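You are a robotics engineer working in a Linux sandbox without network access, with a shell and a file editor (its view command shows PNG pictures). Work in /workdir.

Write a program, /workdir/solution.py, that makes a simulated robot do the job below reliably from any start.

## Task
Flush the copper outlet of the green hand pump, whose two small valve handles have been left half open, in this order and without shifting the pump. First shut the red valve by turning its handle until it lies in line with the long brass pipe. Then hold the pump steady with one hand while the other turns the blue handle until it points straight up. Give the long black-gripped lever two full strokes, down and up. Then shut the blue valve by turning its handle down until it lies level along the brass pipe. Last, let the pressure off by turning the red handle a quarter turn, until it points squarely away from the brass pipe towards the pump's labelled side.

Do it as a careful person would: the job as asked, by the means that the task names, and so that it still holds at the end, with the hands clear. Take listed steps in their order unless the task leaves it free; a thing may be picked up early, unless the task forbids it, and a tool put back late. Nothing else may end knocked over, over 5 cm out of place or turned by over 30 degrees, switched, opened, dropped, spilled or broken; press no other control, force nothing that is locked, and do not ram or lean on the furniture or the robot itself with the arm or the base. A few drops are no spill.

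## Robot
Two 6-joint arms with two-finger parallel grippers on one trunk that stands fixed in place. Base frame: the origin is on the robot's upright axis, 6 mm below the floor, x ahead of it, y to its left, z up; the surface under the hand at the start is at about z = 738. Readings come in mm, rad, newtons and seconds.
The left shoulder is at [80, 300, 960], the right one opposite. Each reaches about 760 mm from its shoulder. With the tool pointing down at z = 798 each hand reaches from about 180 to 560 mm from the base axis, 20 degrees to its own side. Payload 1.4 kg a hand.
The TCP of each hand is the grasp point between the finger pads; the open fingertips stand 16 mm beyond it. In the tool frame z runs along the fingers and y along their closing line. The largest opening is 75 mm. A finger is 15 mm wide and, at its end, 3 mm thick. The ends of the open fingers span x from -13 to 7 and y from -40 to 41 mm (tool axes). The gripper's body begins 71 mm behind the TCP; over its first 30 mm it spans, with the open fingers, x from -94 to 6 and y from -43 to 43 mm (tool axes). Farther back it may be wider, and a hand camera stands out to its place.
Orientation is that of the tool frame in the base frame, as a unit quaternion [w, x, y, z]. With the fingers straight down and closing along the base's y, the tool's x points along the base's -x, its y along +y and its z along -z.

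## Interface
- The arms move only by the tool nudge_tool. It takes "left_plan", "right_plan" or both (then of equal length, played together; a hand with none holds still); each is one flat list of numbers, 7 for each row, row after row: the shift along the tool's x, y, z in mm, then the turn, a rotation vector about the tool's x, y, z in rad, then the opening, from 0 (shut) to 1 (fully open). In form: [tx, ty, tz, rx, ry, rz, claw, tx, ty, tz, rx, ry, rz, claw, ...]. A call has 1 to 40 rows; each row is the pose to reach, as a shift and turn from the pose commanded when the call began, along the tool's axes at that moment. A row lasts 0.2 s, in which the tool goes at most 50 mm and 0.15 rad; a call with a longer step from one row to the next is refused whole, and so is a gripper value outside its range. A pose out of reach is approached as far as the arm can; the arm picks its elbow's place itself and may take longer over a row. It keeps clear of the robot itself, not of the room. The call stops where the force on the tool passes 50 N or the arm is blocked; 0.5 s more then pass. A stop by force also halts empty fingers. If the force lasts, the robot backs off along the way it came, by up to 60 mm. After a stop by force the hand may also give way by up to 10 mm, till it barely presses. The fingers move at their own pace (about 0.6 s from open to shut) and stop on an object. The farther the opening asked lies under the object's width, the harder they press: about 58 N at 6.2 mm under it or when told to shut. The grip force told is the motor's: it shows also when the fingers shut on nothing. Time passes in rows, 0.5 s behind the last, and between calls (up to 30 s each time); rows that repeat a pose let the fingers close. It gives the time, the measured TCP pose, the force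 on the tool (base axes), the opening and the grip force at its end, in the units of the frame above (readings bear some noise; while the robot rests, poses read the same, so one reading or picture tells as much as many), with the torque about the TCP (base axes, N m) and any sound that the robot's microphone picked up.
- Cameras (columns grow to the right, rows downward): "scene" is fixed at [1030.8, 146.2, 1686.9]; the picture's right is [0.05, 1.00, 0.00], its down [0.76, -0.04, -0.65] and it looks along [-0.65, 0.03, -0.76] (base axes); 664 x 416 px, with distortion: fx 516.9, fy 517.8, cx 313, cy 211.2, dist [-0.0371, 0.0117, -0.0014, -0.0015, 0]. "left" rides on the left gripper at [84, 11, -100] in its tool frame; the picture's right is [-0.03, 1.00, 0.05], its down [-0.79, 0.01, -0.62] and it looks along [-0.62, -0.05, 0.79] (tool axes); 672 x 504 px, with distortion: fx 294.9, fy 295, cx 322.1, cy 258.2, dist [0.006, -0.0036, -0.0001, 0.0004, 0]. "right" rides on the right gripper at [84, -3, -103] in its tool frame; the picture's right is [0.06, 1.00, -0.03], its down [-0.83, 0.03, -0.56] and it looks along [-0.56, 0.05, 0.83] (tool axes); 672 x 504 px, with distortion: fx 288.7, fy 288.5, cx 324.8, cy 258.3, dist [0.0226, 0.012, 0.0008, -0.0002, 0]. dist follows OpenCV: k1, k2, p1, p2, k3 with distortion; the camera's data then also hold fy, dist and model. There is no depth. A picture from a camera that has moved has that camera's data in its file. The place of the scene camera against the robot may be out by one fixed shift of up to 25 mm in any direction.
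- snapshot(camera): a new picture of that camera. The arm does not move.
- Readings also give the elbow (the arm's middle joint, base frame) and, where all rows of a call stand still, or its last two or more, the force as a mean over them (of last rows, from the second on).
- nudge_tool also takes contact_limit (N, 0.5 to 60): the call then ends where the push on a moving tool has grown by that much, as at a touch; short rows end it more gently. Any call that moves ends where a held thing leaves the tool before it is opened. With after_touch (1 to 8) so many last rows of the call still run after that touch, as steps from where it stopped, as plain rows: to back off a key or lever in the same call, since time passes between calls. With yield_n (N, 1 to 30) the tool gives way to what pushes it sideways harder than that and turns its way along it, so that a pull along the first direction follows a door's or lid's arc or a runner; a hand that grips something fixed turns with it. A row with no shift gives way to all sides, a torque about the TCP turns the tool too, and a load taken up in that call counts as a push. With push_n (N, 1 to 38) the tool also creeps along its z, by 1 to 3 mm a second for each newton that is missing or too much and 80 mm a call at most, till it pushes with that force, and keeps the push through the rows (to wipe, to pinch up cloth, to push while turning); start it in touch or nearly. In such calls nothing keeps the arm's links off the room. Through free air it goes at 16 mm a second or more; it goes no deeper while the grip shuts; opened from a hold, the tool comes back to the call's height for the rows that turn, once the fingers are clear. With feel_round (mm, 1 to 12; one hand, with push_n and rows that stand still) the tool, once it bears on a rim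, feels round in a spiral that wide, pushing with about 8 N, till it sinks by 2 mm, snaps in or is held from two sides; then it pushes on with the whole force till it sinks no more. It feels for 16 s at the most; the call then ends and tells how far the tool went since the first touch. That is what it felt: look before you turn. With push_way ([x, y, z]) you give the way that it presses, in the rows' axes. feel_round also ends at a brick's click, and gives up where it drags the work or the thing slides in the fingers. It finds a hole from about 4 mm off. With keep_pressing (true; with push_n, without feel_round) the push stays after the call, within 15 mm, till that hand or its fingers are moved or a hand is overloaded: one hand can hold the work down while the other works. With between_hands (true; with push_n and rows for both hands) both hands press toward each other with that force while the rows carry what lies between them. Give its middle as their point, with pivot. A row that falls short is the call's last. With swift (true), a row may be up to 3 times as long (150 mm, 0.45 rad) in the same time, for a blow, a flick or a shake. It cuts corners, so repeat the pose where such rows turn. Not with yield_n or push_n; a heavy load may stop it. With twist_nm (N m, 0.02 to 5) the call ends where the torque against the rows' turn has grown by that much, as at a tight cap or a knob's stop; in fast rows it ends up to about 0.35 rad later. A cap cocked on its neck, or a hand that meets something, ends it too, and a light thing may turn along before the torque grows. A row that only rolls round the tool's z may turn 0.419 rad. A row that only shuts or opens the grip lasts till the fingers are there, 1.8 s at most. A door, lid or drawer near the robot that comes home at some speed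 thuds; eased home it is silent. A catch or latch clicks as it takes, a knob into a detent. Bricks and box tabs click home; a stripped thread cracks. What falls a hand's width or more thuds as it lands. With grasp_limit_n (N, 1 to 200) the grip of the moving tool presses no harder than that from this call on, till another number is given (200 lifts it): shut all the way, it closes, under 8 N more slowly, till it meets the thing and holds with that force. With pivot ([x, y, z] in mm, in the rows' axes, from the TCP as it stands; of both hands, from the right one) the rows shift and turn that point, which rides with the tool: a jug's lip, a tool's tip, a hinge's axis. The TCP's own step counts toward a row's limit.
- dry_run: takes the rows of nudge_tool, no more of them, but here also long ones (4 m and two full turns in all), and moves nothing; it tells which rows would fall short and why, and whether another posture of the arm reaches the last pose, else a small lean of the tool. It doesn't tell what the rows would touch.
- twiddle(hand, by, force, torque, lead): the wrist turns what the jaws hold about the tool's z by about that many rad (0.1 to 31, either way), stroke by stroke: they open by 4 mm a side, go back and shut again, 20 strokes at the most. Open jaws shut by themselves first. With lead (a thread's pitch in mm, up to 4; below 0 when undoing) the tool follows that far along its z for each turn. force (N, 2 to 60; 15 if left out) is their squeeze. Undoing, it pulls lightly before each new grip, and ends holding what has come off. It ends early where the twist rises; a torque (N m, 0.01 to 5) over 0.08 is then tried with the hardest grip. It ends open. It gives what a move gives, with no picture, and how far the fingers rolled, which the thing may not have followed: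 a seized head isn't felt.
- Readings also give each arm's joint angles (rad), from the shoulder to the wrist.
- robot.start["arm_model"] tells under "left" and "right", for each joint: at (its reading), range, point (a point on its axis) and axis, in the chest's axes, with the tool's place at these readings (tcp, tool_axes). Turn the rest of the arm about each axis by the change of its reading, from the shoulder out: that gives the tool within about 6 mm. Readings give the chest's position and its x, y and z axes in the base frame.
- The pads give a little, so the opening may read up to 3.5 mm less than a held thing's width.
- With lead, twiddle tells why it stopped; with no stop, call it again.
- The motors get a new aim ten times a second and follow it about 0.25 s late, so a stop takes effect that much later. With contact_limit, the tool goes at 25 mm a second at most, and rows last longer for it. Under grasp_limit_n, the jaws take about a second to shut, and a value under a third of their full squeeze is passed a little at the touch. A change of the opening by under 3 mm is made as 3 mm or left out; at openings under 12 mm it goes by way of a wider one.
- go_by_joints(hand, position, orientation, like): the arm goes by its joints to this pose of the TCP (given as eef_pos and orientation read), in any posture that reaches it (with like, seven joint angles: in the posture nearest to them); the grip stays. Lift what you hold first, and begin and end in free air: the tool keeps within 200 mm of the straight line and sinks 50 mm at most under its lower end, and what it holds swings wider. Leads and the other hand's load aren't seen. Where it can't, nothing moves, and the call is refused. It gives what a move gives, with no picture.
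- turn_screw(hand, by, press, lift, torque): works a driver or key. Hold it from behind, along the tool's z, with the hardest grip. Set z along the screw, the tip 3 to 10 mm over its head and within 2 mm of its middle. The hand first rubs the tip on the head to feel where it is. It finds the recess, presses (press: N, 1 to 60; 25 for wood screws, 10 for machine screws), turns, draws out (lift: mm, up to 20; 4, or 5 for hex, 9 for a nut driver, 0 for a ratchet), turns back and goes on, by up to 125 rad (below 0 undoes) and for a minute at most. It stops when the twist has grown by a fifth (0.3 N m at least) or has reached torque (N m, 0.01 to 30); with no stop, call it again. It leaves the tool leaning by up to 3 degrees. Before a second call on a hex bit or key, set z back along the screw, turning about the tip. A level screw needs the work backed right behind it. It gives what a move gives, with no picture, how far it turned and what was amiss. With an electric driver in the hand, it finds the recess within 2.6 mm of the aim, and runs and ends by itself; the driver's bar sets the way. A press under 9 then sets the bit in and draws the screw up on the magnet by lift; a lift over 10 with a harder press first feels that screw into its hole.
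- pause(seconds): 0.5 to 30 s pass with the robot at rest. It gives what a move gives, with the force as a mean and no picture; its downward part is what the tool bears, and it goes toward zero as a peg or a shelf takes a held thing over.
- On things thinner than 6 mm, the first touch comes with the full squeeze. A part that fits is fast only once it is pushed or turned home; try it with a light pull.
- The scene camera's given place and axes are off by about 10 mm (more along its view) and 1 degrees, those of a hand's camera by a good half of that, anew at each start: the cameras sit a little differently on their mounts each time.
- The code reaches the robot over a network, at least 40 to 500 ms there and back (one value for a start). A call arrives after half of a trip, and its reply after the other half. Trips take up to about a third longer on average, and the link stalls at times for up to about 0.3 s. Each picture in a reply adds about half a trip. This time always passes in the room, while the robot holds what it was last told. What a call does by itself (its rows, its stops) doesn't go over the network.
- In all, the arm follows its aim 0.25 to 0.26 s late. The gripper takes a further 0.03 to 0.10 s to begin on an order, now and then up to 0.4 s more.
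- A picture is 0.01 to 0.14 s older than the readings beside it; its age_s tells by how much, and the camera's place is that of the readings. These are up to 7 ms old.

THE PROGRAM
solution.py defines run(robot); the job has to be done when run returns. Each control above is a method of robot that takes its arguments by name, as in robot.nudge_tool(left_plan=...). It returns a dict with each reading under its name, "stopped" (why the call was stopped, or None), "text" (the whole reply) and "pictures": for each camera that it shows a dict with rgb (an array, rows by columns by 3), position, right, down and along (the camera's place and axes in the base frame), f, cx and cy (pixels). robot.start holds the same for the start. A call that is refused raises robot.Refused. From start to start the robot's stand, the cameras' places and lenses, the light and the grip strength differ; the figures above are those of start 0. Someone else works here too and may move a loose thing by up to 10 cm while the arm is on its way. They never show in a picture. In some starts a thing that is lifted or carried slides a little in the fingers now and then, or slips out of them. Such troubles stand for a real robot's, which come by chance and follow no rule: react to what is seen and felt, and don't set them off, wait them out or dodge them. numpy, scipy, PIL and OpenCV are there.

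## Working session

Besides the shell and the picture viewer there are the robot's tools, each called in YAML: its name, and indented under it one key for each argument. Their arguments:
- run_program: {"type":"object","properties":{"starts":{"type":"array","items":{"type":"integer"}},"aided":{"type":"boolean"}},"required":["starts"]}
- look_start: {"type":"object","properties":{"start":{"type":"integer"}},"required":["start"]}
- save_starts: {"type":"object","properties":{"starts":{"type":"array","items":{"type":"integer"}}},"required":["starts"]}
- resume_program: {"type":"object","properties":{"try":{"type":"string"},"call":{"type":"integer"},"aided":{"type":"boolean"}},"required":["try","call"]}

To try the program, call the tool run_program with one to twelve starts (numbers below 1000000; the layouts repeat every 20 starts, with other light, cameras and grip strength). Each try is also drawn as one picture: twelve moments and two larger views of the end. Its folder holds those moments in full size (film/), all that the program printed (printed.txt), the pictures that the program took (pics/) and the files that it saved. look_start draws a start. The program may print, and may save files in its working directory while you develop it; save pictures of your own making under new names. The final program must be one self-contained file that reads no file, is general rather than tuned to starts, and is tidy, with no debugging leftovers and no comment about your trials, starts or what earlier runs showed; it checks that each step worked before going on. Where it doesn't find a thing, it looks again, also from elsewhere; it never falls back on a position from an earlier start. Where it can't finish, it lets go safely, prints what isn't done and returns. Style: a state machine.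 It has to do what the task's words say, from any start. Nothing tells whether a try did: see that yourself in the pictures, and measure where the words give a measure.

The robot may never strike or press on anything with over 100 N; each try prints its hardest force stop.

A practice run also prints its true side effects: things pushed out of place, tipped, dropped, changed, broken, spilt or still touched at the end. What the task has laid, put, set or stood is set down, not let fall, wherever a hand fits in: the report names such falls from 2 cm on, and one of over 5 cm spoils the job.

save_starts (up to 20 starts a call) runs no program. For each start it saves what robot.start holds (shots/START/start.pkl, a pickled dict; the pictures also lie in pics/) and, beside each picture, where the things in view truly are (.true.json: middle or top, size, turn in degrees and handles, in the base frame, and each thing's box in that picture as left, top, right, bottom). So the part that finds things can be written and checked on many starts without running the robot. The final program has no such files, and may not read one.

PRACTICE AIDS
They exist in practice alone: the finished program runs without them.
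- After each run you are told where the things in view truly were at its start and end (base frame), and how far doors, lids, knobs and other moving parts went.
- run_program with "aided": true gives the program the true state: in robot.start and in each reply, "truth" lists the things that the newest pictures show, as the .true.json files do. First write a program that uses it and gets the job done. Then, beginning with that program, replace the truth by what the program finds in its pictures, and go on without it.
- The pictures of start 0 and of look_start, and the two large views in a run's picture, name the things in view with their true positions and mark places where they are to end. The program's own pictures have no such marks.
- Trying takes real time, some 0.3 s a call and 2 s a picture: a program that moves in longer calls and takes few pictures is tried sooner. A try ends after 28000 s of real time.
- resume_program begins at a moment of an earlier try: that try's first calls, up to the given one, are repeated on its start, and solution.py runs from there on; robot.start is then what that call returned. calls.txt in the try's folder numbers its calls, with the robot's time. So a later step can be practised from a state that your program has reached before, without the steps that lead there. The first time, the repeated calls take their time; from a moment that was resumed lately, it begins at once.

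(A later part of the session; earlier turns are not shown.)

```bash
cd /workdir && wc -l src/*.py && cat src/a_head.py src/b_model.py src/c_vision.py
```

```text
  131 src/a_head.py
   58 src/b_model.py
  290 src/c_vision.py
   54 src/d_arm.py
   75 src/e_belief.py
  115 src/f_rig.py
  137 src/g_grips.py
  209 src/h_job.py
 1069 total
from enum import Enum

import cv2
import numpy as np
from scipy.spatial import ConvexHull
from scipy.spatial.transform import Rotation

X, Y, Z = np.eye(3)
HANDS = ("left", "right")


class Trouble(Exception):
    """A step could not be done; the text says why."""


# ---------------------------------------------------------------- geometry

def unit(v):
    return v / np.linalg.norm(v, axis=-1, keepdims=True)


def rot(vector):
    return Rotation.from_rotvec(vector).as_matrix()


def rotvec(matrix):
    return Rotation.from_matrix(matrix).as_rotvec()


class Pose:
    """A rigid frame: axes R (as columns) and origin p."""

    def __init__(self, R=None, p=(0, 0, 0)):
        self.R = np.eye(3) if R is None else R
        self.p = np.array(p, float)

    def __matmul__(self, other):
        return Pose(self.R @ other.R, self(other.p))

    def __call__(self, points):
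        return np.asarray(points, float) @ self.R.T + self.p

    def inv(self):
        return Pose(self.R.T, -self.p @ self.R)

    def shifted(self, shift):
        return Pose(self.R, self.p + shift)

    def turned(self, vector, about):
        R = rot(vector)
        return Pose(R @ self.R, about + R @ (self.p - about))

    def way_to(self, other):
        """The shift and the turn (six numbers) that lead to `other`."""
        return np.concatenate([other.p - self.p, rotvec(other.R @ self.R.T)])

    def moved(self, way):
        return Pose(rot(way[3:]) @ self.R, self.p + way[:3])


def tool_axes(yaw, pitch, roll=0.0):
    """Axes of a tool that points `yaw` degrees to the left and `pitch` degrees below level."""
    yaw, pitch, roll = np.radians([yaw, pitch, roll])
    return rot(Z * yaw) @ rot(Y * (np.pi / 2 + pitch)) @ rot(Z * roll)


def behind(pose, distance):
    """The tool's pose drawn back along its fingers."""
    return pose.shifted(-distance * pose.R[:, 2])


class Solid:
    """A convex body of one material; `joint` names the hinge that it turns with."""

    def __init__(self, corners, material, joint=None):
        self.corners, self.material, self.joint = np.array(corners, float), material, joint
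        hull = ConvexHull(self.corners)
        self.planes = np.unique(hull.equations.round(6), axis=0)
        edges = []
        for face, neighbours in enumerate(hull.neighbors):
            for k, other in enumerate(neighbours):
                normals = hull.equations[[face, other], :3]
                if face < other and normals[0] @ normals[1] < 0.9999:
                    a, b = self.corners[np.delete(hull.simplices[face], k)]
                    count = int(np.ceil(np.linalg.norm(b - a) / (1.5 if joint else 3.0)))
                    edges += [[a + (b - a) * (i + 0.5) / count, (b - a) / count, *normals]
                              for i in range(count)]
        self.edges = np.array(edges)    # per piece of edge: middle, length vector, both face normals
        self.middle = self.corners.mean(0)
        self.radius = np.linalg.norm(self.corners - self.middle, axis=1).max()

    def outline(self, eye):
        """The pieces of edge that form the body's outline as seen from `eye`."""
        facing = np.einsum("nk,nfk->nf", eye - self.edges[:, 0], self.edges[:, 2:])
        return self.edges[facing[:, 0] * facing[:, 1] < 0]

    def hit(self, eye, rays):
        """How far each unit ray from `eye` goes until it meets the body (inf for a miss)."""
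        depth = np.full(len(rays), np.inf)
        to_middle = self.middle - eye
        near = to_middle @ to_middle - (rays @ to_middle) ** 2 < self.radius ** 2
        slope = rays[near] @ self.planes[:, :3].T + 1e-12
        reach = -(self.planes[:, :3] @ eye + self.planes[:, 3]) / slope
        enter = np.where(slope < 0, reach, 0).max(1, initial=0)
        leave = np.where(slope > 0, reach, np.inf).min(1, initial=np.inf)
        depth[near] = np.where(enter < leave, enter, np.inf)
        return depth

    def distance(self, points):
        """A lower bound of each point's distance from the body."""
        return (points @ self.planes[:, :3].T + self.planes[:, 3]).max(1)


def box(xs, ys, zs):
    return [(x, y, z) for x in xs for y in ys for z in zs]


def rod(a, b, radius, sides=20):
    a, b = np.array(a, float), np.array(b, float)
    u = unit(np.cross(b - a, Z if abs(unit(b - a)[2]) < 0.5 else X))
    v = np.cross(unit(b - a), u)
    turns = np.arange(sides) * 2 * np.pi / sides
    ring = radius * (np.outer(np.cos(turns), u) + np.outer(np.sin(turns), v))
    return np.vstack([a + ring, b + ring])


def tub(half_x, half_y, radius, bottom, top):
    return np.vstack([rod((x, y, bottom), (x, y, top), radius)
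                      for x in (radius - half_x, half_x - radius)
                      for y in (radius - half_y, half_y - radius)])


# ---------------------------------------------------------------- the pump's shape
# Model frame: origin under the tank's middle, -x out of the labelled side, y along the brass
# pipe towards the gauge, z up. Lengths are proportions; the real size is measured.

class Hinge:
    """A turning part. Its angle is in degrees; at 0 it points along -y."""

    def __init__(self, pivot, axis, travel):
        self.pivot, self.axis, self.travel = np.array(pivot, float), axis, travel

    def at(self, angle):
        return Pose().turned(self.axis * np.radians(angle), self.pivot)


HINGES = {"red": Hinge((-48, 40, 171), -Z, 90.0),
          "blue": Hinge((-71, -110, 173), -X, 90.0),
          "lever": Hinge((40, 160, 205), -X, 36.0)}

GAUGE = Solid(rod((-61, 128, 205), (-36, 128, 205), 25, 48), "steel")
PUMP = [
    Solid(np.vstack([tub(75, 171.5, 25, 4, 5), tub(79, 176, 29, 118, 119)]), "green"),
    Solid(tub(82, 179.5, 32, 118.5, 122.5), "green"),
    Solid(box((-83.3, -82), (-85.4, 85.4), (33.6, 78)), "white"),
    Solid(box((-83.3, -82), (-85, 85), (78, 95)), "black"),
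    Solid(rod((-48, -150, 146), (-48, 128, 146), 7.5), "brass"),
    *[Solid(box((-48 - h, -48 + h), (y - h, y + h), (146 - h, 146 + h)), "brass")
      for y, h in ((128, 11), (40, 11), (-30, 11), (-70, 10), (-110, 11))],
    Solid(rod((-48, -70, 146), (0, -70, 146), 8.5), "brass"),
    Solid(rod((-48, 105, 146), (40, 105, 146), 7.5), "brass"),
    Solid(rod((-48, -30, 157), (-48, -30, 167), 12), "brass"),
    Solid(rod((-48, -30, 167), (-48, -30, 182.5), 15.3), "brass"),
    Solid(rod((-48, 40, 115), (-48, 40, 135), 3.2), "copper"),
    Solid(rod((-48, -110, 157), (-48, -110, 187), 11), "steel"),
    Solid(rod((-48, -110, 187), (-48, -110, 196), 11.8), "brass"),
    Solid(rod((-48, -110, 196), (-48, -110, 250), 6.8), "copper"),
    Solid(box((-58, -38), (-164, -150), (123, 157)), "steel"),
    Solid(rod((-48, 128, 157), (-48, 128, 181), 7.5), "brass"),
    GAUGE,
    *[Solid(rod((x, y, 122.5), (x, y, 126.3), 4.1, 10), "steel")
      for x, y in ((-65.5, 158), (-70, 80), (-66, -153), (66, -153), (70, 80))],
    Solid(rod((40, 105, 123), (40, 105, 176), 14), "brass"),
    Solid(box((30, 50), (150, 170), (123, 215)), "steel"),
    Solid(box((-54, -42), (-5, 25), (168, 173.5)), "red", "red"),
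    Solid(box((-54, -42), (25, 46), (169.5, 171.5)), "steel", "red"),
    Solid(box((-73.7, -68.5), (-169, -125.5), (167, 179)), "blue", "blue"),
    Solid(box((-71.2, -69.5), (-125.5, -104), (167, 179)), "steel", "blue"),
    Solid(box((37.5, 42.5), (-40, 160), (195.5, 214.5)), "steel", "lever"),
    Solid(rod((40, -40, 205), (40, -150, 205), 11.8), "black", "lever"),
    Solid(rod((40, -37, 205), (40, -42, 205), 14.5), "black", "lever"),
]



def part_poses(angles):
    """The pose of each of the pump's solids with the hinges at these angles."""
    poses = {name: hinge.at(angles[name]) for name, hinge in HINGES.items()}
    return [poses.get(solid.joint, Pose()) for solid in PUMP]


# ---------------------------------------------------------------- seeing the pump

MATERIALS = ("green", "brass", "copper", "red", "blue", "white", "steel", "black")
HUES = {"green": (172, 38, 0.06), "brass": (50, 17, 0.25), "copper": (32, 15, 0.25),
        "red": (7, 18, 0.2), "blue": (223, 20, 0.22)}     # hue, its width, least saturation


def ramp(value, low, high):
    return np.clip((value - low) / (high - low), 0, 1)


def spread(shift, turn):
    """The covariance of a pose that is unsure by `shift` mm and `turn` degrees."""
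    return np.diag(np.repeat([shift, np.radians(turn)], 3) ** 2)


def sample(image, pixels):
    """Bilinear values of `image` at an array of (column, row) pairs."""
    flat = pixels.reshape(-1, 2).astype(np.float32)
    padded = np.resize(flat, (-(-len(flat) // 1024), 1024, 2))
    values = cv2.remap(image, padded, None, cv2.INTER_LINEAR)
    return values.reshape(-1, *image.shape[2:])[:len(flat)].reshape(*pixels.shape[:-1], *image.shape[2:])


def hand_parts(gap):
    """The corners of the fingers and of the gripper's body, in the tool frame."""
    fingers = []
    for side in (-1, 1):
        pad, tip, root = (side * (gap / 2 + t) for t in (0, 3, 22))
        fingers.append(box((-8, 6), (pad, tip), (16,)) + box((-85, 6), (pad, root), (-58, -71)))
    return fingers + [box((-94, 6), (-45, 45), (-103, -66))]


WRIST_PARTS = [box((-100, -10), (-32, 32), (-230, -103)), box((-10, 125), (-22, 22), (-160, -105))]
CAMERA_PLACE = np.array([84.0, 0.0, -100.0])
CLEAR_VIEW = np.array([-0.37, 0.0, 0.93])       # from the camera past the fingertips


class Picture:
    """One camera picture, with how much each pixel looks like each of the pump's materials."""

    def __init__(self, data):
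        self.rgb = np.asarray(data["rgb"])
        self.focal = np.array([data["f"], data.get("fy", data["f"])])
        self.centre = np.array([data["cx"], data["cy"]])
        self.dist = np.array(data.get("dist", np.zeros(5)), float)
        axes = np.array([data["right"], data["down"], data["along"]]).T
        self.pose = Pose(Rotation.from_matrix(axes).as_matrix(), data["position"])
        self.free = np.zeros(self.rgb.shape[:2], np.float32)
        self.free[3:-3, 3:-3] = 1
        self.smooth = cv2.GaussianBlur(self.rgb.astype(np.float32), (0, 0), 0.6)
        self.looks = self._classify()

    def _classify(self):
        log = np.log(self.smooth + 10)
        light = log.mean(2)
        tint = log - light[..., None]
        usable = tint[(light > np.median(light)) & (self.rgb.max(2) < 250)]
        cast = np.zeros(3, np.float32)
        for width in (0.3, 0.15, 0.1):
            greys = usable[np.linalg.norm(usable - cast, axis=1) < width]
            cast = np.median(greys, axis=0) if len(greys) > 200 else cast
        r, g, b = np.moveaxis(tint - cast, 2, 0)
        u, v = r - (g + b) / 2, (g - b) * 0.866
        hue, saturation = np.degrees(np.arctan2(v, u)), np.hypot(u, v)
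        looks = {name: np.exp(-0.5 * (((hue - middle + 180) % 360 - 180) / width) ** 4)
                 * ramp(saturation, 0.5 * least, 1.7 * least) for name, (middle, width, least) in HUES.items()}
        grey = ramp(-saturation, -0.5, -0.25)
        light = light - np.percentile(light, 85)
        looks["white"] = grey * ramp(light, -1.7, -0.9)
        looks["steel"] = grey * ramp(light, -1.8, -1.0)
        looks["black"] = grey * ramp(-light, 0.6, 1.1)
        return np.stack([looks[name] for name in MATERIALS]).astype(np.float32)

    def project(self, points):
        """Pixels of points given in the camera's frame."""
        xy = np.clip(points[..., :2] / np.maximum(points[..., 2:], 1.0), -2, 2)
        x, y = xy[..., 0], xy[..., 1]
        k1, k2, p1, p2, k3 = self.dist
        r2 = x * x + y * y
        lens = np.minimum(r2, 2.5)
        gain = 1 + lens * (k1 + lens * (k2 + lens * k3))
        bent = np.stack([x * gain + 2 * p1 * x * y + p2 * (r2 + 2 * x * x),
                         y * gain + p1 * (r2 + 2 * y * y) + 2 * p2 * x * y], -1)
        return bent * self.focal + self.centre

    def hide(self, points):
        """Leave out the part of the picture that a convex body (camera frame) covers."""
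        if points[:, 2].max() > 0:
            hull = cv2.convexHull(self.project(points).astype(np.int32))
            cv2.fillConvexPoly(self.free, hull, 0)
            cv2.polylines(self.free, [hull], True, 0, 16)

    def look(self, materials, pixels):
        """How much the pixels of each row look like that row's material."""
        height, width = self.free.shape
        inside = np.clip(pixels, 0, (width - 1, height - 1))
        inside[..., 1] += (materials * height).reshape(-1, *[1] * (pixels.ndim - 2))
        return sample(self.looks.reshape(-1, width), inside)


class Outline:
    """The borders between materials that a camera at `camera` (model frame) should see."""

    def __init__(self, picture, camera, angles, only=None):
        poses = part_poses(angles)
        points, spans, sides, owners = [], [], [], []
        for index, (solid, pose) in enumerate(zip(PUMP, poses)):
            if only and solid.joint != only:
                continue
            eye = pose.inv()(camera.p)
            edges = solid.outline(eye)
            side = unit(np.cross(edges[:, 1], edges[:, 0] - eye))
            side *= np.sign(((edges[:, 0] - solid.middle) * side).sum(1))[:, None]
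            points.append(pose(edges[:, 0]))
            spans.append(edges[:, 1] @ pose.R.T)
            sides.append(side @ pose.R.T)
            owners.append(np.full(len(edges), index))
        points, spans, sides, owners = map(np.concatenate, (points, spans, sides, owners))
        step = sides * np.linalg.norm(points - camera.p, axis=1)[:, None] / picture.focal[0]
        rays = unit(np.vstack([points + k * step for k in (-1.5, -0.2, 0.5, 2.5)]) - camera.p)
        depths = np.array([s.hit(p.inv()(camera.p), rays @ p.R) for s, p in zip(PUMP, poses)])
        first = np.where(np.isfinite(depths.min(0)), depths.argmin(0), -1).reshape(4, -1)
        material = np.array([MATERIALS.index(s.material) for s in PUMP] + [-1])[first]
        to_camera = camera.inv()
        pixels = picture.project(to_camera(points))
        keep = ((first[1] == owners) & (material[0] == material[1]) & (material[2] != material[1])
                & (material[3] != material[1]) & (sample(picture.free, pixels) > 0.99))
        self.points, self.owners, self.pixels = points[keep], owners[keep], pixels[keep]
        self.inner, self.outer = material[1, keep], material[3, keep]
        self.joints = np.array([s.joint or "" for s in PUMP])[self.owners]
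        along = picture.project(to_camera(self.points + spans[keep])) - self.pixels
        outward = picture.project(to_camera(self.points + step[keep])) - self.pixels
        self.weights = np.minimum(np.linalg.norm(along, axis=1) / 3, 1)
        self.normals = unit(along[:, ::-1] * (1, -1) + 1e-9)
        self.normals *= np.sign((self.normals * outward).sum(1))[:, None]
        self.slack = 0.5 * picture.focal[0] / to_camera(self.points)[:, 2:]     # the model's error in pixels

    def search(self, picture, reach):
        """For each border point, the evidence of such a border at offsets along its normal."""
        offsets = np.arange(-reach - 2, reach + 2.01, 0.5)
        pixels = self.pixels[:, None] + offsets[:, None] * self.normals[:, None]
        colours = sample(picture.smooth, pixels)
        own = picture.look(self.inner, pixels)
        other = picture.look(np.maximum(self.outer, 0), pixels)
        change = colours[:, 5:-3] - colours[:, 3:-5] + 0.5 * (colours[:, 6:-2] - colours[:, 2:-6])
        brighter = change.mean(2)
        tinted = np.linalg.norm(change - brighter[..., None], axis=2)
        contrast = np.hypot(brighter, 1.5 * tinted)
        known = (self.outer >= 0)[:, None]
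        coloured = (self.inner < len(HUES))[:, None]
        fitting = own[:, :-8] * np.where(known, 0.25 + 0.75 * other[:, 8:], 1)
        fitting *= np.where(coloured, 1 - 0.9 * own[:, 8:], 1)
        fitting *= np.where((self.inner == MATERIALS.index("white"))[:, None], brighter < 0, 1)
        fitting *= np.where((self.inner == MATERIALS.index("black"))[:, None], brighter > 0, 1)
        before, here, after = contrast[:, :-2], contrast[:, 1:-1], contrast[:, 2:]
        peak = (here > before) & (here >= after) & (sample(picture.free, pixels[:, 5:-5]) > 0.99)
        fine = 0.25 * (after - before) / np.maximum(2 * here - before - after, 1e-6)
        faint = 0.15 * (colours[:, 5:-5].mean(2) + 15)
        evidence = peak * fitting[:, 1:-1] * here ** 2 / (here ** 2 + faint ** 2)
        return offsets[5:-5] + np.clip(fine, -0.25, 0.25), evidence


class Sighting:
    """The camera's pose in the model frame and the hinges' angles, fitted to one picture."""

    def __init__(self, picture, camera, angles):
        self.picture, self.camera, self.angles = picture, camera, dict(angles)
        self.match, self.support, self.doubt = 0.0, 0.0, None

    def refine(self, blurs=(8, 5, 3, 2, 1.2, 0.8)):
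        for blur in blurs:
            outline = Outline(self.picture, self.camera, self.angles)
            if len(outline.points) < 30:
                self.match = self.support = 0.0
                break
            offsets, evidence = outline.search(self.picture, np.ceil(2.5 * blur + 2))
            self._settle(outline, offsets, evidence, blur)
        return self

    def _settle(self, outline, offsets, evidence, blur):
        """Move the camera and the hinges until the outline lies on the borders found."""
        picture, points, normals = self.picture, outline.points.copy(), outline.normals
        damping = np.diag([0.02] * 3 + [1500] * 3 + [100] * 3) * blur ** 2 / 4
        for _ in range(8):
            local = self.camera.inv()(points)
            pixels = picture.project(local)
            errors = offsets - ((pixels - outline.pixels) * normals).sum(1)[:, None]
            shares = evidence * np.exp(-0.5 * (errors / np.hypot(blur, outline.slack)) ** 2)
            total = shares.sum(1)
            error = (shares * errors).sum(1) / (total + 1e-9)
            weight = outline.weights * total / (total + 0.15)
            slope = np.stack([((picture.project(local + 0.1 * axis) - pixels) * normals).sum(1) * 10
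                              for axis in (X, Y, Z)], 1) @ self.camera.R.T
            turning = [(outline.joints == name) * (np.cross(h.axis, points - h.pivot) * slope).sum(1)
                       for name, h in HINGES.items()]
            jacobian = np.column_stack([-slope, np.cross(slope, points - self.camera.p), *turning])
            normal = jacobian.T @ (weight[:, None] * jacobian)
            step = np.linalg.solve(normal + damping, jacobian.T @ (weight * error))
            self.camera = self.camera.moved(step[:6])
            for (name, hinge), turn in zip(HINGES.items(), np.degrees(step[6:])):
                self.angles[name] += turn
                points[outline.joints == name] = hinge.at(turn)(points[outline.joints == name])
        fixed = outline.joints == ""
        found, whole = ((jacobian[:, :6].T * w * fixed) @ jacobian[:, :6] for w in (weight, outline.weights))
        by_direction = np.linalg.eigvals(np.linalg.solve(whole[:3, :3] + damping[:3, :3], found[:3, :3])).real
        self.support = weight[fixed].sum()
        self.match = (self.support / max(outline.weights[fixed].sum(), 1) + by_direction.min()) / 2
        self.doubt = 9 * np.linalg.inv(found + damping[:6, :6]) + spread(0.6, 0.15)

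    def measure(self, name):
        """A hinge's angle, searched over its whole travel; None if its handle isn't plain to see."""
        results = [(0.0, 0.0, 1e3)]
        for angle in np.linspace(-0.1, 1.1, 109) * HINGES[name].travel:
            outline = Outline(self.picture, self.camera, {**self.angles, name: angle}, only=name)
            weights = outline.weights * (np.linalg.norm(outline.points - HINGES[name].pivot, axis=1) > 17)
            if weights.sum() > 8:
                offsets, evidence = outline.search(self.picture, 4)
                found = (evidence * np.exp(-0.5 * (offsets / np.hypot(1, outline.slack)) ** 2)).sum(1)
                results.append((angle, weights @ (found / (found + 0.15)), weights.sum()))
        angle, found, whole = max(results, key=lambda r: r[1] - 0.25 * r[2])
        return angle if len(results) > 55 and found > max(6, 0.38 * whole) else None


def surface_points(eye, angles, rng):
    """Points of the pump seen from `eye`, with their materials and weights for a match by area."""
    poses = part_poses(angles)
    aims = [rng.uniform((-110, -215, -25), (110, 215, 150), (900, 3))]
    aims += [pose(rng.uniform(s.corners.min(0), s.corners.max(0), (16, 3))) for s, pose in zip(PUMP, poses)]
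    aims = np.vstack(aims)
    rays = unit(aims - eye)
    depths = np.array([s.hit(p.inv()(eye), rays @ p.R) for s, p in zip(PUMP, poses)])
    met = np.isfinite(depths.min(0))
    names = np.array([s.material for s in PUMP])[depths.argmin(0)]
    points = np.where(met[:, None], eye + rays * np.where(met, depths.min(0), 0)[:, None], aims)
    groups = [(~met, "green", -0.8, 120)]
    groups += [(met & (names == name), name, weight, count) for name, weight, count in (
        ("green", 1.0, 130), ("white", 0.3, 30), ("brass", 0.8, 80), ("red", 0.15, 10), ("blue", 0.25, 10))]
    groups.append((met & (names == "white"), "green", -0.3, 30))
    chosen = [np.flatnonzero(mask)[rng.permutation(mask.sum())[:count]] for mask, _, _, count in groups]
    materials = np.concatenate([np.full(len(c), MATERIALS.index(g[1])) for c, g in zip(chosen, groups)])
    weights = np.concatenate([np.full(len(c), g[2] / max(len(c), 1)) for c, g in zip(chosen, groups)])
    return points[np.concatenate(chosen)], materials, weights


def search_by_area(picture, camera, doubt, angles, rng):
    """The camera pose that matches the picture's colours best; `doubt` is the covariance of `camera`."""
    mean, covariance, eye = np.zeros(6), doubt, camera.p
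    for count in (8000, 2500, 1200, 800, 600, 600, 400, 400, 400):
        points, materials, weights = surface_points(eye, angles, rng)
        tries = rng.multivariate_normal(mean, covariance, count)
        local = (points - (camera.p + tries[:, None, :3])) @ (rot(tries[:, 3:]) @ camera.R)
        pixels = picture.project(local.swapaxes(0, 1).astype(np.float32))
        scores = weights @ ((picture.look(materials, pixels) - 0.3) * sample(picture.free, pixels))
        scores -= 0.004 * (tries @ np.linalg.inv(doubt) * tries).sum(1)
        best = tries[np.argsort(-scores)[:24]]
        mean, covariance = best[:12].mean(0), 1.2 * np.cov(best.T) + 0.04 * covariance
        eye = camera.p + mean[:3]
    return camera.moved(mean)


FINGER_RIM = np.array([(6.5, 22.7, -49), (6.5, 6.5, -10.5), (6.5, 1.8, 16.1), (6.5, -1.2, 14.8),
                       (-6.7, -1.4, 12.5), (-50.9, 1.7, -35)])     # a finger's outline, from its pad


def find_mount(pictures, mount, gap):
    """Correct the camera's place on the hand by where the open fingers show in its pictures."""
    pieces = [(a + (b - a) * t, unit(b - a)) for a, b in zip(FINGER_RIM, FINGER_RIM[1:])
              for t in np.linspace(0.1, 0.9, 4 + int(np.linalg.norm(b - a) / 4))]
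    rim = np.array(pieces) + ((0, gap / 2, 0), (0, 0, 0))
    rim = np.vstack([rim, rim * (1, -1, 1)])
    points, lens = mount.inv()(rim[:, 0]), pictures[0]
    along = lens.project(points + rim[:, 1] @ mount.R) - lens.project(points)
    normals = unit(along[:, ::-1] * (1, -1))
    shift = np.zeros(3)
    for span, step, blur in ((18, 1.0, 1.5), (2, 0.2, 0.5)):
        line = np.arange(-span, span + 0.01, step)
        shifts = shift + np.stack(np.meshgrid(line, line, line[::2] * (1 if span > 5 else 2)), -1).reshape(-1, 3)
        pixels = lens.project(points - shifts[:, None])
        scores = np.zeros(len(shifts))
        for picture in pictures:
            image = cv2.GaussianBlur(picture.smooth, (0, 0), blur)
            change = sample(image, pixels + normals) - sample(image, pixels - normals)
            contrast = np.linalg.norm(change + 2 * (change - change.mean(2, keepdims=True)), axis=2)
            scores += (contrast / (contrast + 40)).mean(1) / len(pictures)
        shift = shifts[np.argmax(scores - 5e-5 * (shifts ** 2).sum(1))]
    return mount.shifted(mount.R @ shift)
```

```bash
cd /workdir && cat src/d_arm.py src/e_belief.py src/f_rig.py
```

```text
# ---------------------------------------------------------------- the arms

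FULL_GAP = 75.0
STIFFNESS = 1000.0 * np.array([80, 80, 80, 10, 10, 10])     # of the joints, N mm per rad
AHEAD = np.array([600.0, 0.0, 750.0])                       # the middle of the space that both arms reach


class Arm:
    """One arm: its kinematics, its latest readings and what it was last told."""

    def __init__(self, hand, start):
        model = start["arm_model"][hand]
        chest = Pose(np.transpose(start["chest axes"]), start["chest position"])
        tool = Pose(Rotation.from_matrix(np.transpose(model["tool_axes"])).as_matrix(), model["tcp"])
        self.hand, self.rest_pose = hand, chest @ tool
        self.used = np.ptp(model["range"], axis=1) > 0
        self.rest, self.limits, points, axes = (np.array(model[key])[self.used]
                                                for key in ("at", "range", "point", "axis"))
        self.points, self.axes = chest(points), unit(axes @ chest.R.T)
        self.read(start)
        self.command, self.opening = self.reading, FULL_GAP

    def read(self, reply):
        w, x, y, z = reply[f"{self.hand}_orientation"]
        self.reading = Pose(Rotation.from_quat([x, y, z, w]).as_matrix(), reply[f"{self.hand}_eef_pos"])
        self.joints = np.array(reply[f"{self.hand}_joint angles"])[self.used]
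        self.felt = np.array([reply[f"{self.hand}_ft_force"], 1000 * np.array(reply[f"{self.hand}_torque"])])
        self.gap = reply[f"{self.hand}_finger_gap"]

    def forward(self, joints):
        """The tool's pose at these joint angles, and how it changes with each of them."""
        moved, points, axes = Pose(), [], []
        for point, axis, turn in zip(self.points, self.axes, rot(self.axes * (joints - self.rest)[:, None])):
            points.append(moved(point))
            axes.append(moved.R @ axis)
            moved = moved @ Pose(turn, point - turn @ point)
        tool = moved @ self.rest_pose
        return tool, np.hstack([np.cross(axes, tool.p - points), axes]).T

    def solve(self, pose, joints=None):
        """The joint angles that come nearest to `pose`, and by how much (mm) they miss it."""
        joints, weights = self.rest if joints is None else joints, np.repeat([1, 100], 3)
        for _ in range(40):
            tool, jacobian = self.forward(joints)
            miss, slope = weights * tool.way_to(pose), weights[:, None] * jacobian
            for _ in range(2):
                step = np.linalg.solve(slope.T @ slope + 100 * np.eye(6), slope.T @ miss)
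                slope[:, np.where(step < 0, joints <= self.limits[:, 0], joints >= self.limits[:, 1])] = 0
            if np.abs(step).max() < 1e-4:
                break
            joints = np.clip(joints + step * min(1, 0.3 / np.abs(step).max()), *self.limits.T)
        return joints, np.linalg.norm(miss)


class Belief:
    """A Kalman filter over the pump's place, turn and size and the errors in the joint readings.

    Each joint has a lasting error and a passing one that changes as the arm moves. Poses "on the
    pump" are in the model's axes, in real millimetres.
    """

    LASTING = np.radians([1.0, 1.2, 1.2, 2.5, 2.5, 2.5])
    PASSING = np.radians([0.2, 0.3, 0.3, 0.5, 0.5, 0.5])
    PLACES = {"left": 5, "right": 17}

    def __init__(self):
        self.state = np.concatenate([AHEAD, [0, 1], np.zeros(24)])
        unsure = np.concatenate([[130, 180, 90, 0.2, 0.06], *[self.LASTING, self.PASSING] * 2])
        self.covariance = np.diag(unsure ** 2)

    @property
    def pump(self):
        return Pose(rot(Z * self.state[3]), self.state[:3])

    @property
    def scale(self):
        return self.state[4]

    def _slip(self, arm, joints):
        """Where the tool truly is, seen from where it is read to be."""
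        errors = self.state[self.PLACES[arm.hand]:][:12].reshape(2, 6).sum(0)
        return arm.forward(joints)[0].inv() @ arm.forward(joints + errors)[0]

    def tool(self, arm):
        """The tool's true pose on the pump."""
        return self.pump.inv() @ arm.reading @ self._slip(arm, arm.joints)

    def reading_for(self, arm, goal):
        """What the arm has to read for its tool to be truly at `goal` on the pump."""
        goal = self.pump @ goal
        return goal @ self._slip(arm, arm.solve(goal, arm.joints)[0]).inv()

    def arm_moved(self, hand, travel):
        kept, passing = 0.95 * np.exp(-travel / 0.5), self.PLACES[hand] + np.arange(6, 12)
        self.state[passing] *= kept
        self.covariance[passing] *= kept
        self.covariance[:, passing] *= kept
        self.covariance[passing, passing] += (1 - kept ** 2) * self.PASSING ** 2

    def pump_moved(self, shift, turn):
        self.covariance[[0, 1, 3], [0, 1, 3]] += np.square([shift, shift, turn])

    def _camera(self, arm, mount):
        camera = self.tool(arm) @ mount
        return Pose(camera.R, camera.p / self.scale)

    def _slopes(self, arm, mount):
        state, camera, columns = self.state, self._camera(arm, mount), []
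        for change in 1e-4 * np.eye(len(state)):
            self.state = state + change
            columns.append(camera.way_to(self._camera(arm, mount)) / 1e-4)
        self.state = state
        return camera, np.transpose(columns)

    def expect(self, arm, mount):
        """Where the arm's camera should be in the model frame, and the covariance of that."""
        camera, slopes = self._slopes(arm, mount)
        return camera, slopes @ self.covariance @ slopes.T

    def learn(self, arm, mount, sighting):
        before = self.state
        for _ in range(3):
            camera, slopes = self._slopes(arm, mount)
            gain = self.covariance @ slopes.T @ np.linalg.inv(slopes @ self.covariance @ slopes.T + sighting.doubt)
            self.state = before + gain @ (camera.way_to(sighting.camera) + slopes @ (self.state - before))
        self.covariance -= gain @ slopes @ self.covariance
        self.covariance = (self.covariance + self.covariance.T) / 2


class Rig:
    """The robot, moved and read in poses on the pump."""

    def __init__(self, robot):
        self.robot, self.belief, self.rng = robot, Belief(), np.random.default_rng(0)
        self.left, self.right = self.arms = [Arm(hand, robot.start) for hand in HANDS]
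        self.angles = {"red": 45.0, "blue": 45.0, "lever": HINGES["lever"].travel}
        self.mounts = {}

    def other(self, arm):
        return self.left if arm is self.right else self.right

    def send(self, arm, commands, opening=None, speed=25, **options):
        """Command straight moves through poses in the base frame, at `speed` mm a row."""
        arm.opening = arm.opening if opening is None else opening
        poses, joints = [], arm.joints
        for first, second in zip([arm.command, *commands], commands):
            way = first.way_to(second)
            count = int(max(np.linalg.norm(way[:3]), 200 * np.linalg.norm(way[3:])) / speed) + 1
            for share in np.arange(1, count + 1) / count:
                joints, miss = arm.solve(first.moved(share * way), joints)
                if miss > 20:
                    raise Trouble(f"the {arm.hand} arm can't reach")
                poses.append(arm.forward(joints)[0])
        for first in range(0, len(poses), 40):
            self._nudge(arm, poses[first:first + 40], options)

    def _nudge(self, arm, poses, options):
        rows = [[*Pose().way_to(arm.command.inv() @ pose), arm.opening / FULL_GAP] for pose in poses]
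        before = arm.joints
        try:
            reply = self.robot.nudge_tool(**{f"{arm.hand}_plan": np.ravel(rows).tolist()}, **options)
        except self.robot.Refused as refusal:
            raise Trouble(f"a move was refused: {refusal}") from refusal
        for each in self.arms:
            each.read(reply)
        self.belief.arm_moved(arm.hand, np.abs(arm.joints - before).max())
        arm.command = arm.reading if reply["stopped"] else poses[-1]
        if reply["stopped"]:
            raise Trouble(f"the {arm.hand} arm was stopped: {reply['stopped']}")

    def go(self, arm, *goals, **options):
        self.send(arm, [self.belief.reading_for(arm, goal) for goal in goals], **options)

    def fingers(self, arm, opening, **options):
        self.send(arm, [arm.command] * 3, opening, **options)

    def joints_for(self, arm, goal):
        return arm.solve(self.belief.reading_for(arm, goal), arm.joints)

    def reaches(self, arm, goal, spare=8):
        """Whether the arm could take up `goal` even `spare` mm farther from its shoulder."""
        outward = unit(goal.p - self.belief.pump.inv()(arm.points[1]))
        return all(self.joints_for(arm, goal.shifted(k * outward))[1] < 0.5 for k in (0, spare))

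    def creep(self, arm, goal):
        """Advance to `goal` in ever shorter steps, each correcting what friction left over of the last."""
        for _ in range(14):
            rest = -goal.inv()(self.belief.tool(arm).p)[2]
            if rest < 1.2:
                return
            joints = self.joints_for(arm, behind(goal, max(rest - 10, 0.55 * rest - 1, 0.3)))[0]
            told = arm.solve(arm.command, arm.joints)[0]
            self.send(arm, [arm.forward(told + joints - arm.joints)[0]], speed=6)
            if np.linalg.norm(arm.reading.p - arm.command.p) > 20:
                break
        raise Trouble(f"the {arm.hand} hand met something")

    def strain(self, arm, goal, wrench, opening):
        """Command the soft joints so that the tool is at `goal` while it exerts `wrench` (N, N mm).

        Gives the wrench that the tool then exerts by the readings.
        """
        joints = self.joints_for(arm, goal)[0]
        torques = (wrench.reshape(2, 3) @ self.belief.pump.R.T).ravel() @ arm.forward(joints)[1]
        told = np.clip(joints + torques / STIFFNESS, *arm.limits.T)
        self.send(arm, [arm.forward(told)[0]], opening, speed=10)
        return -(arm.felt @ self.belief.pump.R).ravel()

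    def picture(self, arm):
        """A new picture from the arm's camera, without the parts that the hands cover."""
        picture = Picture(self.robot.snapshot(camera=arm.hand)["pictures"][arm.hand])
        if arm.hand not in self.mounts:
            pictures = [picture, Picture(self.robot.start["pictures"][arm.hand])]
            self.mounts[arm.hand] = find_mount(pictures, arm.reading.inv() @ picture.pose, arm.gap)
        from_tool, other = self.mounts[arm.hand].inv(), self.other(arm)
        from_other = from_tool @ self.belief.tool(arm).inv() @ self.belief.tool(other)
        for corners in hand_parts(arm.gap):
            picture.hide(from_tool(corners))
        for corners in hand_parts(other.gap) + WRIST_PARTS:
            picture.hide(from_other(corners))
        return picture

    def look(self, arm):
        """Find the pump in a new picture and learn from it. Gives the sighting, or None."""
        picture, mount = self.picture(arm), self.mounts[arm.hand]
        camera, doubt = self.belief.expect(arm, mount)
        for reach in (0, 8, 60, 120):
            guess = search_by_area(picture, camera, doubt + spread(reach, 2), self.angles, self.rng) if reach else camera
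            sighting = Sighting(picture, guess, self.angles).refine()
            way = camera.way_to(sighting.camera)
            expected = way @ np.linalg.solve(doubt + sighting.doubt, way) < 60
            if sighting.match > 0.4 and sighting.support > (130 if expected else 200):
                if not expected:
                    self.belief.pump_moved(100, 0.3)
                self.belief.learn(arm, mount, sighting)
                return sighting
        return None

    def viewpoint(self, target, distance, yaw, pitch):
        """The tool pose from which the hand's camera sees `target` (model frame) clear of the fingers."""
        R = tool_axes(yaw, pitch)
        return Pose(R, np.multiply(target, self.belief.scale) - R @ (CAMERA_PLACE + distance * CLEAR_VIEW))
```

```bash
cd /workdir && cat src/g_grips.py src/h_job.py
```

```text
# ---------------------------------------------------------------- ways of holding the handles

def pointing(yaw, pitch):
    return tool_axes(yaw, pitch)[:, 2]


class Grip:
    """The hand on a hinge's handle, from one end of its travel to the other.

    The fingers point along `first` at angle 0 and along `last` at the far end. They roll so that
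    the handle lies flat between them, with the tool's x along it (`side` 1) or against it (-1).
    The handle's point at `radius` from the hinge stays at `bite` in the tool frame.
    """

    def __init__(self, name, radius, bite, side, first, last):
        self.name, self.hinge, self.bite = name, HINGES[name], np.array(bite, float)
        self.radius, self.side, self.first, self.last = radius, side, first, last

    def along(self, angle):
        return self.hinge.at(angle).R @ -Y

    def angle_of(self, along):
        return np.degrees(np.arctan2(along @ self.along(90), along @ self.along(0)))

    def _pose(self, angle, roll_angle, scale):
        z = unit(self.first + (self.last - self.first) * angle / self.hinge.travel)
        y = self.side * unit(np.cross(z, self.along(roll_angle)))
        R = np.column_stack([np.cross(y, z), y, z])
        return Pose(R, scale * (self.hinge.pivot + self.radius * self.along(angle)) - R @ self.bite)


class ValveGrip(Grip):
    """A stiff valve is squeezed and turned by the wrist, so that hardly any force acts on the pump."""

    step, beyond = 7, 14                # degrees: of one move, past the stop at most
    gain, most = 50, 3000               # effort in N mm: added for each degree of lag, at most
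    usual, extra = 900, 200             # load in N mm: of a free handle, and the rise that marks its stop
    entry, leaving = 36, 28             # openings on the way in and out
    overlap = 17                        # how far the fingertips stand past the handle's near side

    def pose(self, angle, scale):
        return self._pose(np.clip(angle, 0, self.hinge.travel), angle, scale)

    def opening(self, angle):
        return 0

    def holds(self, gap):
        return 8 < gap < 24

    def angle(self, tool, scale):
        along = np.cross(self.hinge.axis, tool.R[:, 1])
        return self.angle_of(along * self.side * np.sign(along @ tool.R[:, 0]))

    def wrench(self, angle, scale):
        return np.concatenate([np.zeros(3), self.hinge.axis])


class LeverGrip(Grip):
    """The lever lies loosely between the fingers, which then can't tip the pump by it."""

    step, beyond = 4.5, 6
    gain, most = 130, 9000
    usual, extra = 500, 500
    entry, leaving = 62, 50
    overlap = 27

    def pose(self, angle, scale):
        return self._pose(angle, 0.45 * angle, scale)

    def opening(self, angle):
        return 33 + 4 * int(np.clip(angle / 10, 0, 3))

    def holds(self, gap):
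        return gap > 25

    def angle(self, tool, scale):
        return self.angle_of(tool(self.bite) - scale * self.hinge.pivot)

    def wrench(self, angle, scale):
        return np.concatenate([self.along(angle + 90) / (scale * self.radius), np.zeros(3)])


GRIPS = {       # the roomiest first, then those that need less reach
    "red": [ValveGrip("red", 28, (-7.5, 0, 9.7), 1, pointing(yaw + 3, pitch + 2), pointing(yaw, pitch))
            for pitch in (58, 54, 50, 45) for yaw in (0, -8)],
    "blue": [ValveGrip("blue", 33, (0, 0, 7.5), -1, pointing(yaw - 8, pitch + 5), pointing(yaw, pitch))
             for yaw in (0, 10, 20) for pitch in (15, 7)],
    "lever": [LeverGrip("lever", 216, (-7, 0, 1), 1, pointing(yaw, pitch), pointing(yaw, 8))
              for pitch in (38, 34, 31, 28, 25) for yaw in (-18, -8, -28)],
}


class Hold:
    """A hand that has taken a handle and drives it with no more effort than that takes."""

    def __init__(self, rig, arm, grip):
        self.rig, self.arm, self.grip, self.scale = rig, arm, grip, rig.belief.scale
        self.effort = 0.0

    def angle(self):
        tool = self.rig.belief.tool(self.arm)
        angle = self.grip.angle(tool, self.scale)
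        astray = np.linalg.norm(tool.p - self.grip.pose(angle, self.scale).p)
        if astray > 16 or not self.grip.holds(self.arm.gap):
            raise Trouble(f"the fingers are not on the {self.grip.name} handle")
        return angle

    def drive(self, aim, effort):
        """Make one move; gives the torque about the hinge that the hand then exerts."""
        grip, wrench = self.grip, self.grip.wrench(aim, self.scale)
        exerted = self.rig.strain(self.arm, grip.pose(aim, self.scale), effort * wrench, grip.opening(aim))
        return exerted @ wrench / (wrench @ wrench)

    def turn(self, goal):
        """Take the handle to the end of its travel at `goal`. Tells whether its stop was felt there."""
        grip, way = self.grip, 1 if goal > 0 else -1
        angle, effort, loads = self.angle(), self.effort, [self.grip.usual]
        self.rig.angles[grip.name] = goal
        self.rig.belief.pump_moved(1.0, 0.005)
        while way * (angle - goal) < grip.beyond:
            step = np.clip(way * (goal - angle), grip.step / 2, grip.step)
            aim = angle + way * step
            load = way * self.drive(aim, effort)
            angle = self.angle()
            lag = way * (aim - angle)
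            pressed = load > max(loads[-4:]) + grip.extra or way * (effort - self.effort) > 2.5 * grip.extra
            if lag < step / 2:
                loads.append(load)
                self.effort = effort
            elif pressed and way * (goal - angle) < grip.step / 3:
                return True
            effort += way * grip.gain * lag
            if abs(effort) > grip.most:
                raise Trouble(f"the {grip.name} handle does not move")
        return False


# ---------------------------------------------------------------- the job

class State(Enum):
    FIND_PUMP = "find the pump"
    SHUT_RED = "shut the red valve"
    OPEN_BLUE = "open the blue valve"
    STROKE = "give the lever two strokes"
    SHUT_BLUE = "shut the blue valve"
    OPEN_RED = "open the red valve"
    CLEAR_HANDS = "take the hands clear"
    RECOVER = "let go and look again"
    GIVE_UP = "give up"
    END = "end"


STEPS = (State.SHUT_RED, State.OPEN_BLUE, State.STROKE, State.SHUT_BLUE, State.OPEN_RED, State.CLEAR_HANDS)
TRIES = 4
SHUT, OPEN = 0.0, 90.0
DOWN, UP = 0.0, HINGES["lever"].travel
TOLERANCE = {"red": 4.5, "blue": 4.5, "lever": 2.0}     # degrees
LOOKOUTS = ((1120, 25, 50), (1060, 35, 58), (1140, 8, 45), (1060, 15, 35))      # height, inward yaw, pitch
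VIEWS = {       # target in the model frame, distance, yaw; each hand waits at its first view
    "left": (((-50, 40, 160), 290, -5), ((-50, 20, 170), 230, -20), ((-50, 60, 160), 340, -15)),
    "right": (((-20, -40, 200), 440, 32), ((-60, -120, 180), 290, 8), ((-60, -110, 190), 330, 22)),
}


class Job:
    """The state machine. Each state's method does its work, checks it and names the next state."""

    def __init__(self, robot):
        self.rig = Rig(robot)
        self.belief, self.left, self.right = self.rig.belief, self.rig.left, self.rig.right
        self.steps, self.lever_ends = list(STEPS), [DOWN, UP, DOWN, UP]
        self.at_pump = {}       # the hands that are close to the pump, with the opening to leave it by
        self.troubles = 0

    def run(self):
        state = State.FIND_PUMP
        while state is not State.END:
            try:
                state = getattr(self, state.name.lower())()
            except Trouble as trouble:
                self.troubles += 1
                print(f"Could not {state.value}: {trouble}.")
                state = State.RECOVER if self.troubles < TRIES else State.GIVE_UP

    def next_step(self):
        self.steps.pop(0)
        self.troubles = 0
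        return self.steps[0] if self.steps else State.END

    # ---- states

    def find_pump(self):
        for lookout in LOOKOUTS:
            self.stand_back(lookout)
            if any([self.rig.look(arm) for arm in self.rig.arms]):
                self.measure(self.left, "red")
                self.measure(self.right, "blue", "lever")
                return self.steps[0]
        raise Trouble("no camera shows it")

    def shut_red(self):
        self.set_valve(self.left, "red", SHUT)
        return self.next_step()

    def open_blue(self):
        self.steady_pump(self.left)
        self.set_valve(self.right, "blue", OPEN)
        self.let_go(self.left)
        return self.next_step()

    def stroke(self):
        self.measure(self.right, "lever")
        if self.lever_ends[0] == DOWN and self.rig.angles["lever"] < UP - TOLERANCE["lever"]:
            self.lever_ends.insert(0, UP)
        hold = self.take(self.left, "lever")
        while self.lever_ends:
            if not hold.turn(self.lever_ends[0]):
                self.confirm(self.right, "lever", self.lever_ends[0], views=1)
            self.lever_ends.pop(0)
        self.let_go(self.left)
        return self.next_step()

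    def shut_blue(self):
        self.steady_pump(self.left)
        self.set_valve(self.right, "blue", SHUT)
        self.let_go(self.left)
        return self.next_step()

    def open_red(self):
        self.set_valve(self.left, "red", OPEN)
        return self.next_step()

    def clear_hands(self):
        self.stand_back(LOOKOUTS[0])
        print("Done: the outlet is flushed, the blue valve is shut and the red valve is open.")
        return self.next_step()

    def recover(self):
        for arm in reversed(list(self.at_pump)):
            self.let_go(arm)
        return State.FIND_PUMP

    def give_up(self):
        try:
            self.recover()
            self.stand_back(LOOKOUTS[0])
        except Trouble as trouble:
            print(f"Could not take the hands clear: {trouble}.")
        print(f"Not done: {', '.join(step.value for step in self.steps)}.")
        return State.END

    # ---- looking

    def stand_back(self, lookout):
        """Raise both hands in front of the chest, with their cameras on the table."""
        height, yaw, pitch = lookout
        for arm, side in zip(self.rig.arms, (1, -1)):
            lifted = arm.command.shifted((-30, 0, 50 if arm.command.p[2] < height - 100 else 0))
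            goal = Pose(tool_axes(-side * yaw, pitch), (300, side * 210, height))
            self.rig.send(arm, [lifted, goal], FULL_GAP)

    def go_to_view(self, arm, view):
        poses = [self.rig.viewpoint(*view, pitch) for pitch in (52, 47, 42, 37)]
        goal = next((pose for pose in poses if self.rig.reaches(arm, pose)), poses[-1])
        if np.linalg.norm(self.belief.tool(arm).p - goal.p) > 15:
            self.rig.go(arm, goal, opening=FULL_GAP)

    def measure(self, arm, *names, views=None):
        """Read the angles of these hinges from the first of the hand's views that shows them."""
        missing = set(names)
        for view in VIEWS[arm.hand][:views]:
            self.go_to_view(arm, view)
            sighting = self.rig.look(arm)
            for name in list(missing) if sighting else ():
                angle = sighting.measure(name)
                if angle is not None:
                    self.rig.angles[name] = np.clip(angle, 0, HINGES[name].travel)
                    missing.remove(name)
            if not missing:
                return
        raise Trouble(f"the {' and '.join(sorted(missing))} handle is not to be seen")

    def confirm(self, arm, name, goal, views=None):
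        self.measure(arm, name, views=views)
        short = abs(self.rig.angles[name] - goal)
        if short > TOLERANCE[name]:
            raise Trouble(f"the {name} handle stands {short:.0f} degrees short")
        self.rig.angles[name] = goal

    # ---- handling

    def approach(self, arm, pose_at, opening, leaving, overlap):
        """Bring the open fingers round a part, looking on the way; `pose_at` takes the pump's scale."""
        self.go_to_view(arm, VIEWS[arm.hand][0])
        for _ in range(3):
            self.rig.go(arm, behind(pose_at(self.belief.scale), overlap + 60), opening=FULL_GAP, speed=18)
            if not self.rig.look(arm):
                raise Trouble("the pump is not where it was")
            if np.linalg.norm(self.belief.tool(arm).p - behind(pose_at(self.belief.scale), overlap + 60).p) < 22:
                break
        else:
            raise Trouble("the pump does not stay in place")
        self.at_pump[arm] = leaving
        self.rig.go(arm, behind(pose_at(self.belief.scale), overlap + 24), opening=opening, speed=10)
        self.rig.look(arm)
        goal = pose_at(self.belief.scale)
        if np.linalg.norm(self.belief.tool(arm).p - behind(goal, overlap + 24).p) > 22:
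            raise Trouble("the pump is not where it was")
        self.rig.creep(arm, goal)

    def take(self, arm, name):
        """Put the fingers on a hinge's handle, in the first way that the arm reaches throughout."""
        ends = np.linspace(0, HINGES[name].travel, 3)
        grip = next((grip for grip in GRIPS[name]
                     if all(self.rig.reaches(arm, grip.pose(end, self.belief.scale)) for end in ends)), None)
        if grip is None:
            raise Trouble(f"the {name} handle is out of reach")
        angle = self.rig.angles[name]
        self.approach(arm, lambda scale: grip.pose(angle, scale), grip.entry, grip.leaving, grip.overlap)
        self.rig.fingers(arm, grip.opening(angle), grasp_limit_n=200)
        return Hold(self.rig, arm, grip)

    def set_valve(self, arm, name, goal):
        self.take(arm, name).turn(goal)
        self.let_go(arm)
        self.confirm(arm, name, goal)

    def steady_pump(self, arm):
        """Take the pump gently by the sides of its gauge's case, well away from the other hand."""
        self.approach(arm, lambda scale: behind(Pose(tool_axes(0, 25), scale * GAUGE.middle), 4), FULL_GAP, FULL_GAP, 25)
        self.rig.fingers(arm, 0, grasp_limit_n=20)
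        if abs(arm.gap - self.belief.scale * np.ptp(GAUGE.corners[:, 1])) > 7:
            raise Trouble(f"the {arm.hand} hand has no hold on the pump")

    def let_go(self, arm):
        """Take the strain off, open the fingers and draw them straight back."""
        self.rig.send(arm, [arm.reading], speed=10)
        self.rig.fingers(arm, max(self.at_pump[arm], arm.opening))
        self.rig.go(arm, behind(self.belief.tool(arm), 70), speed=12)
        del self.at_pump[arm]


def run(robot):
    Job(robot).run()
```

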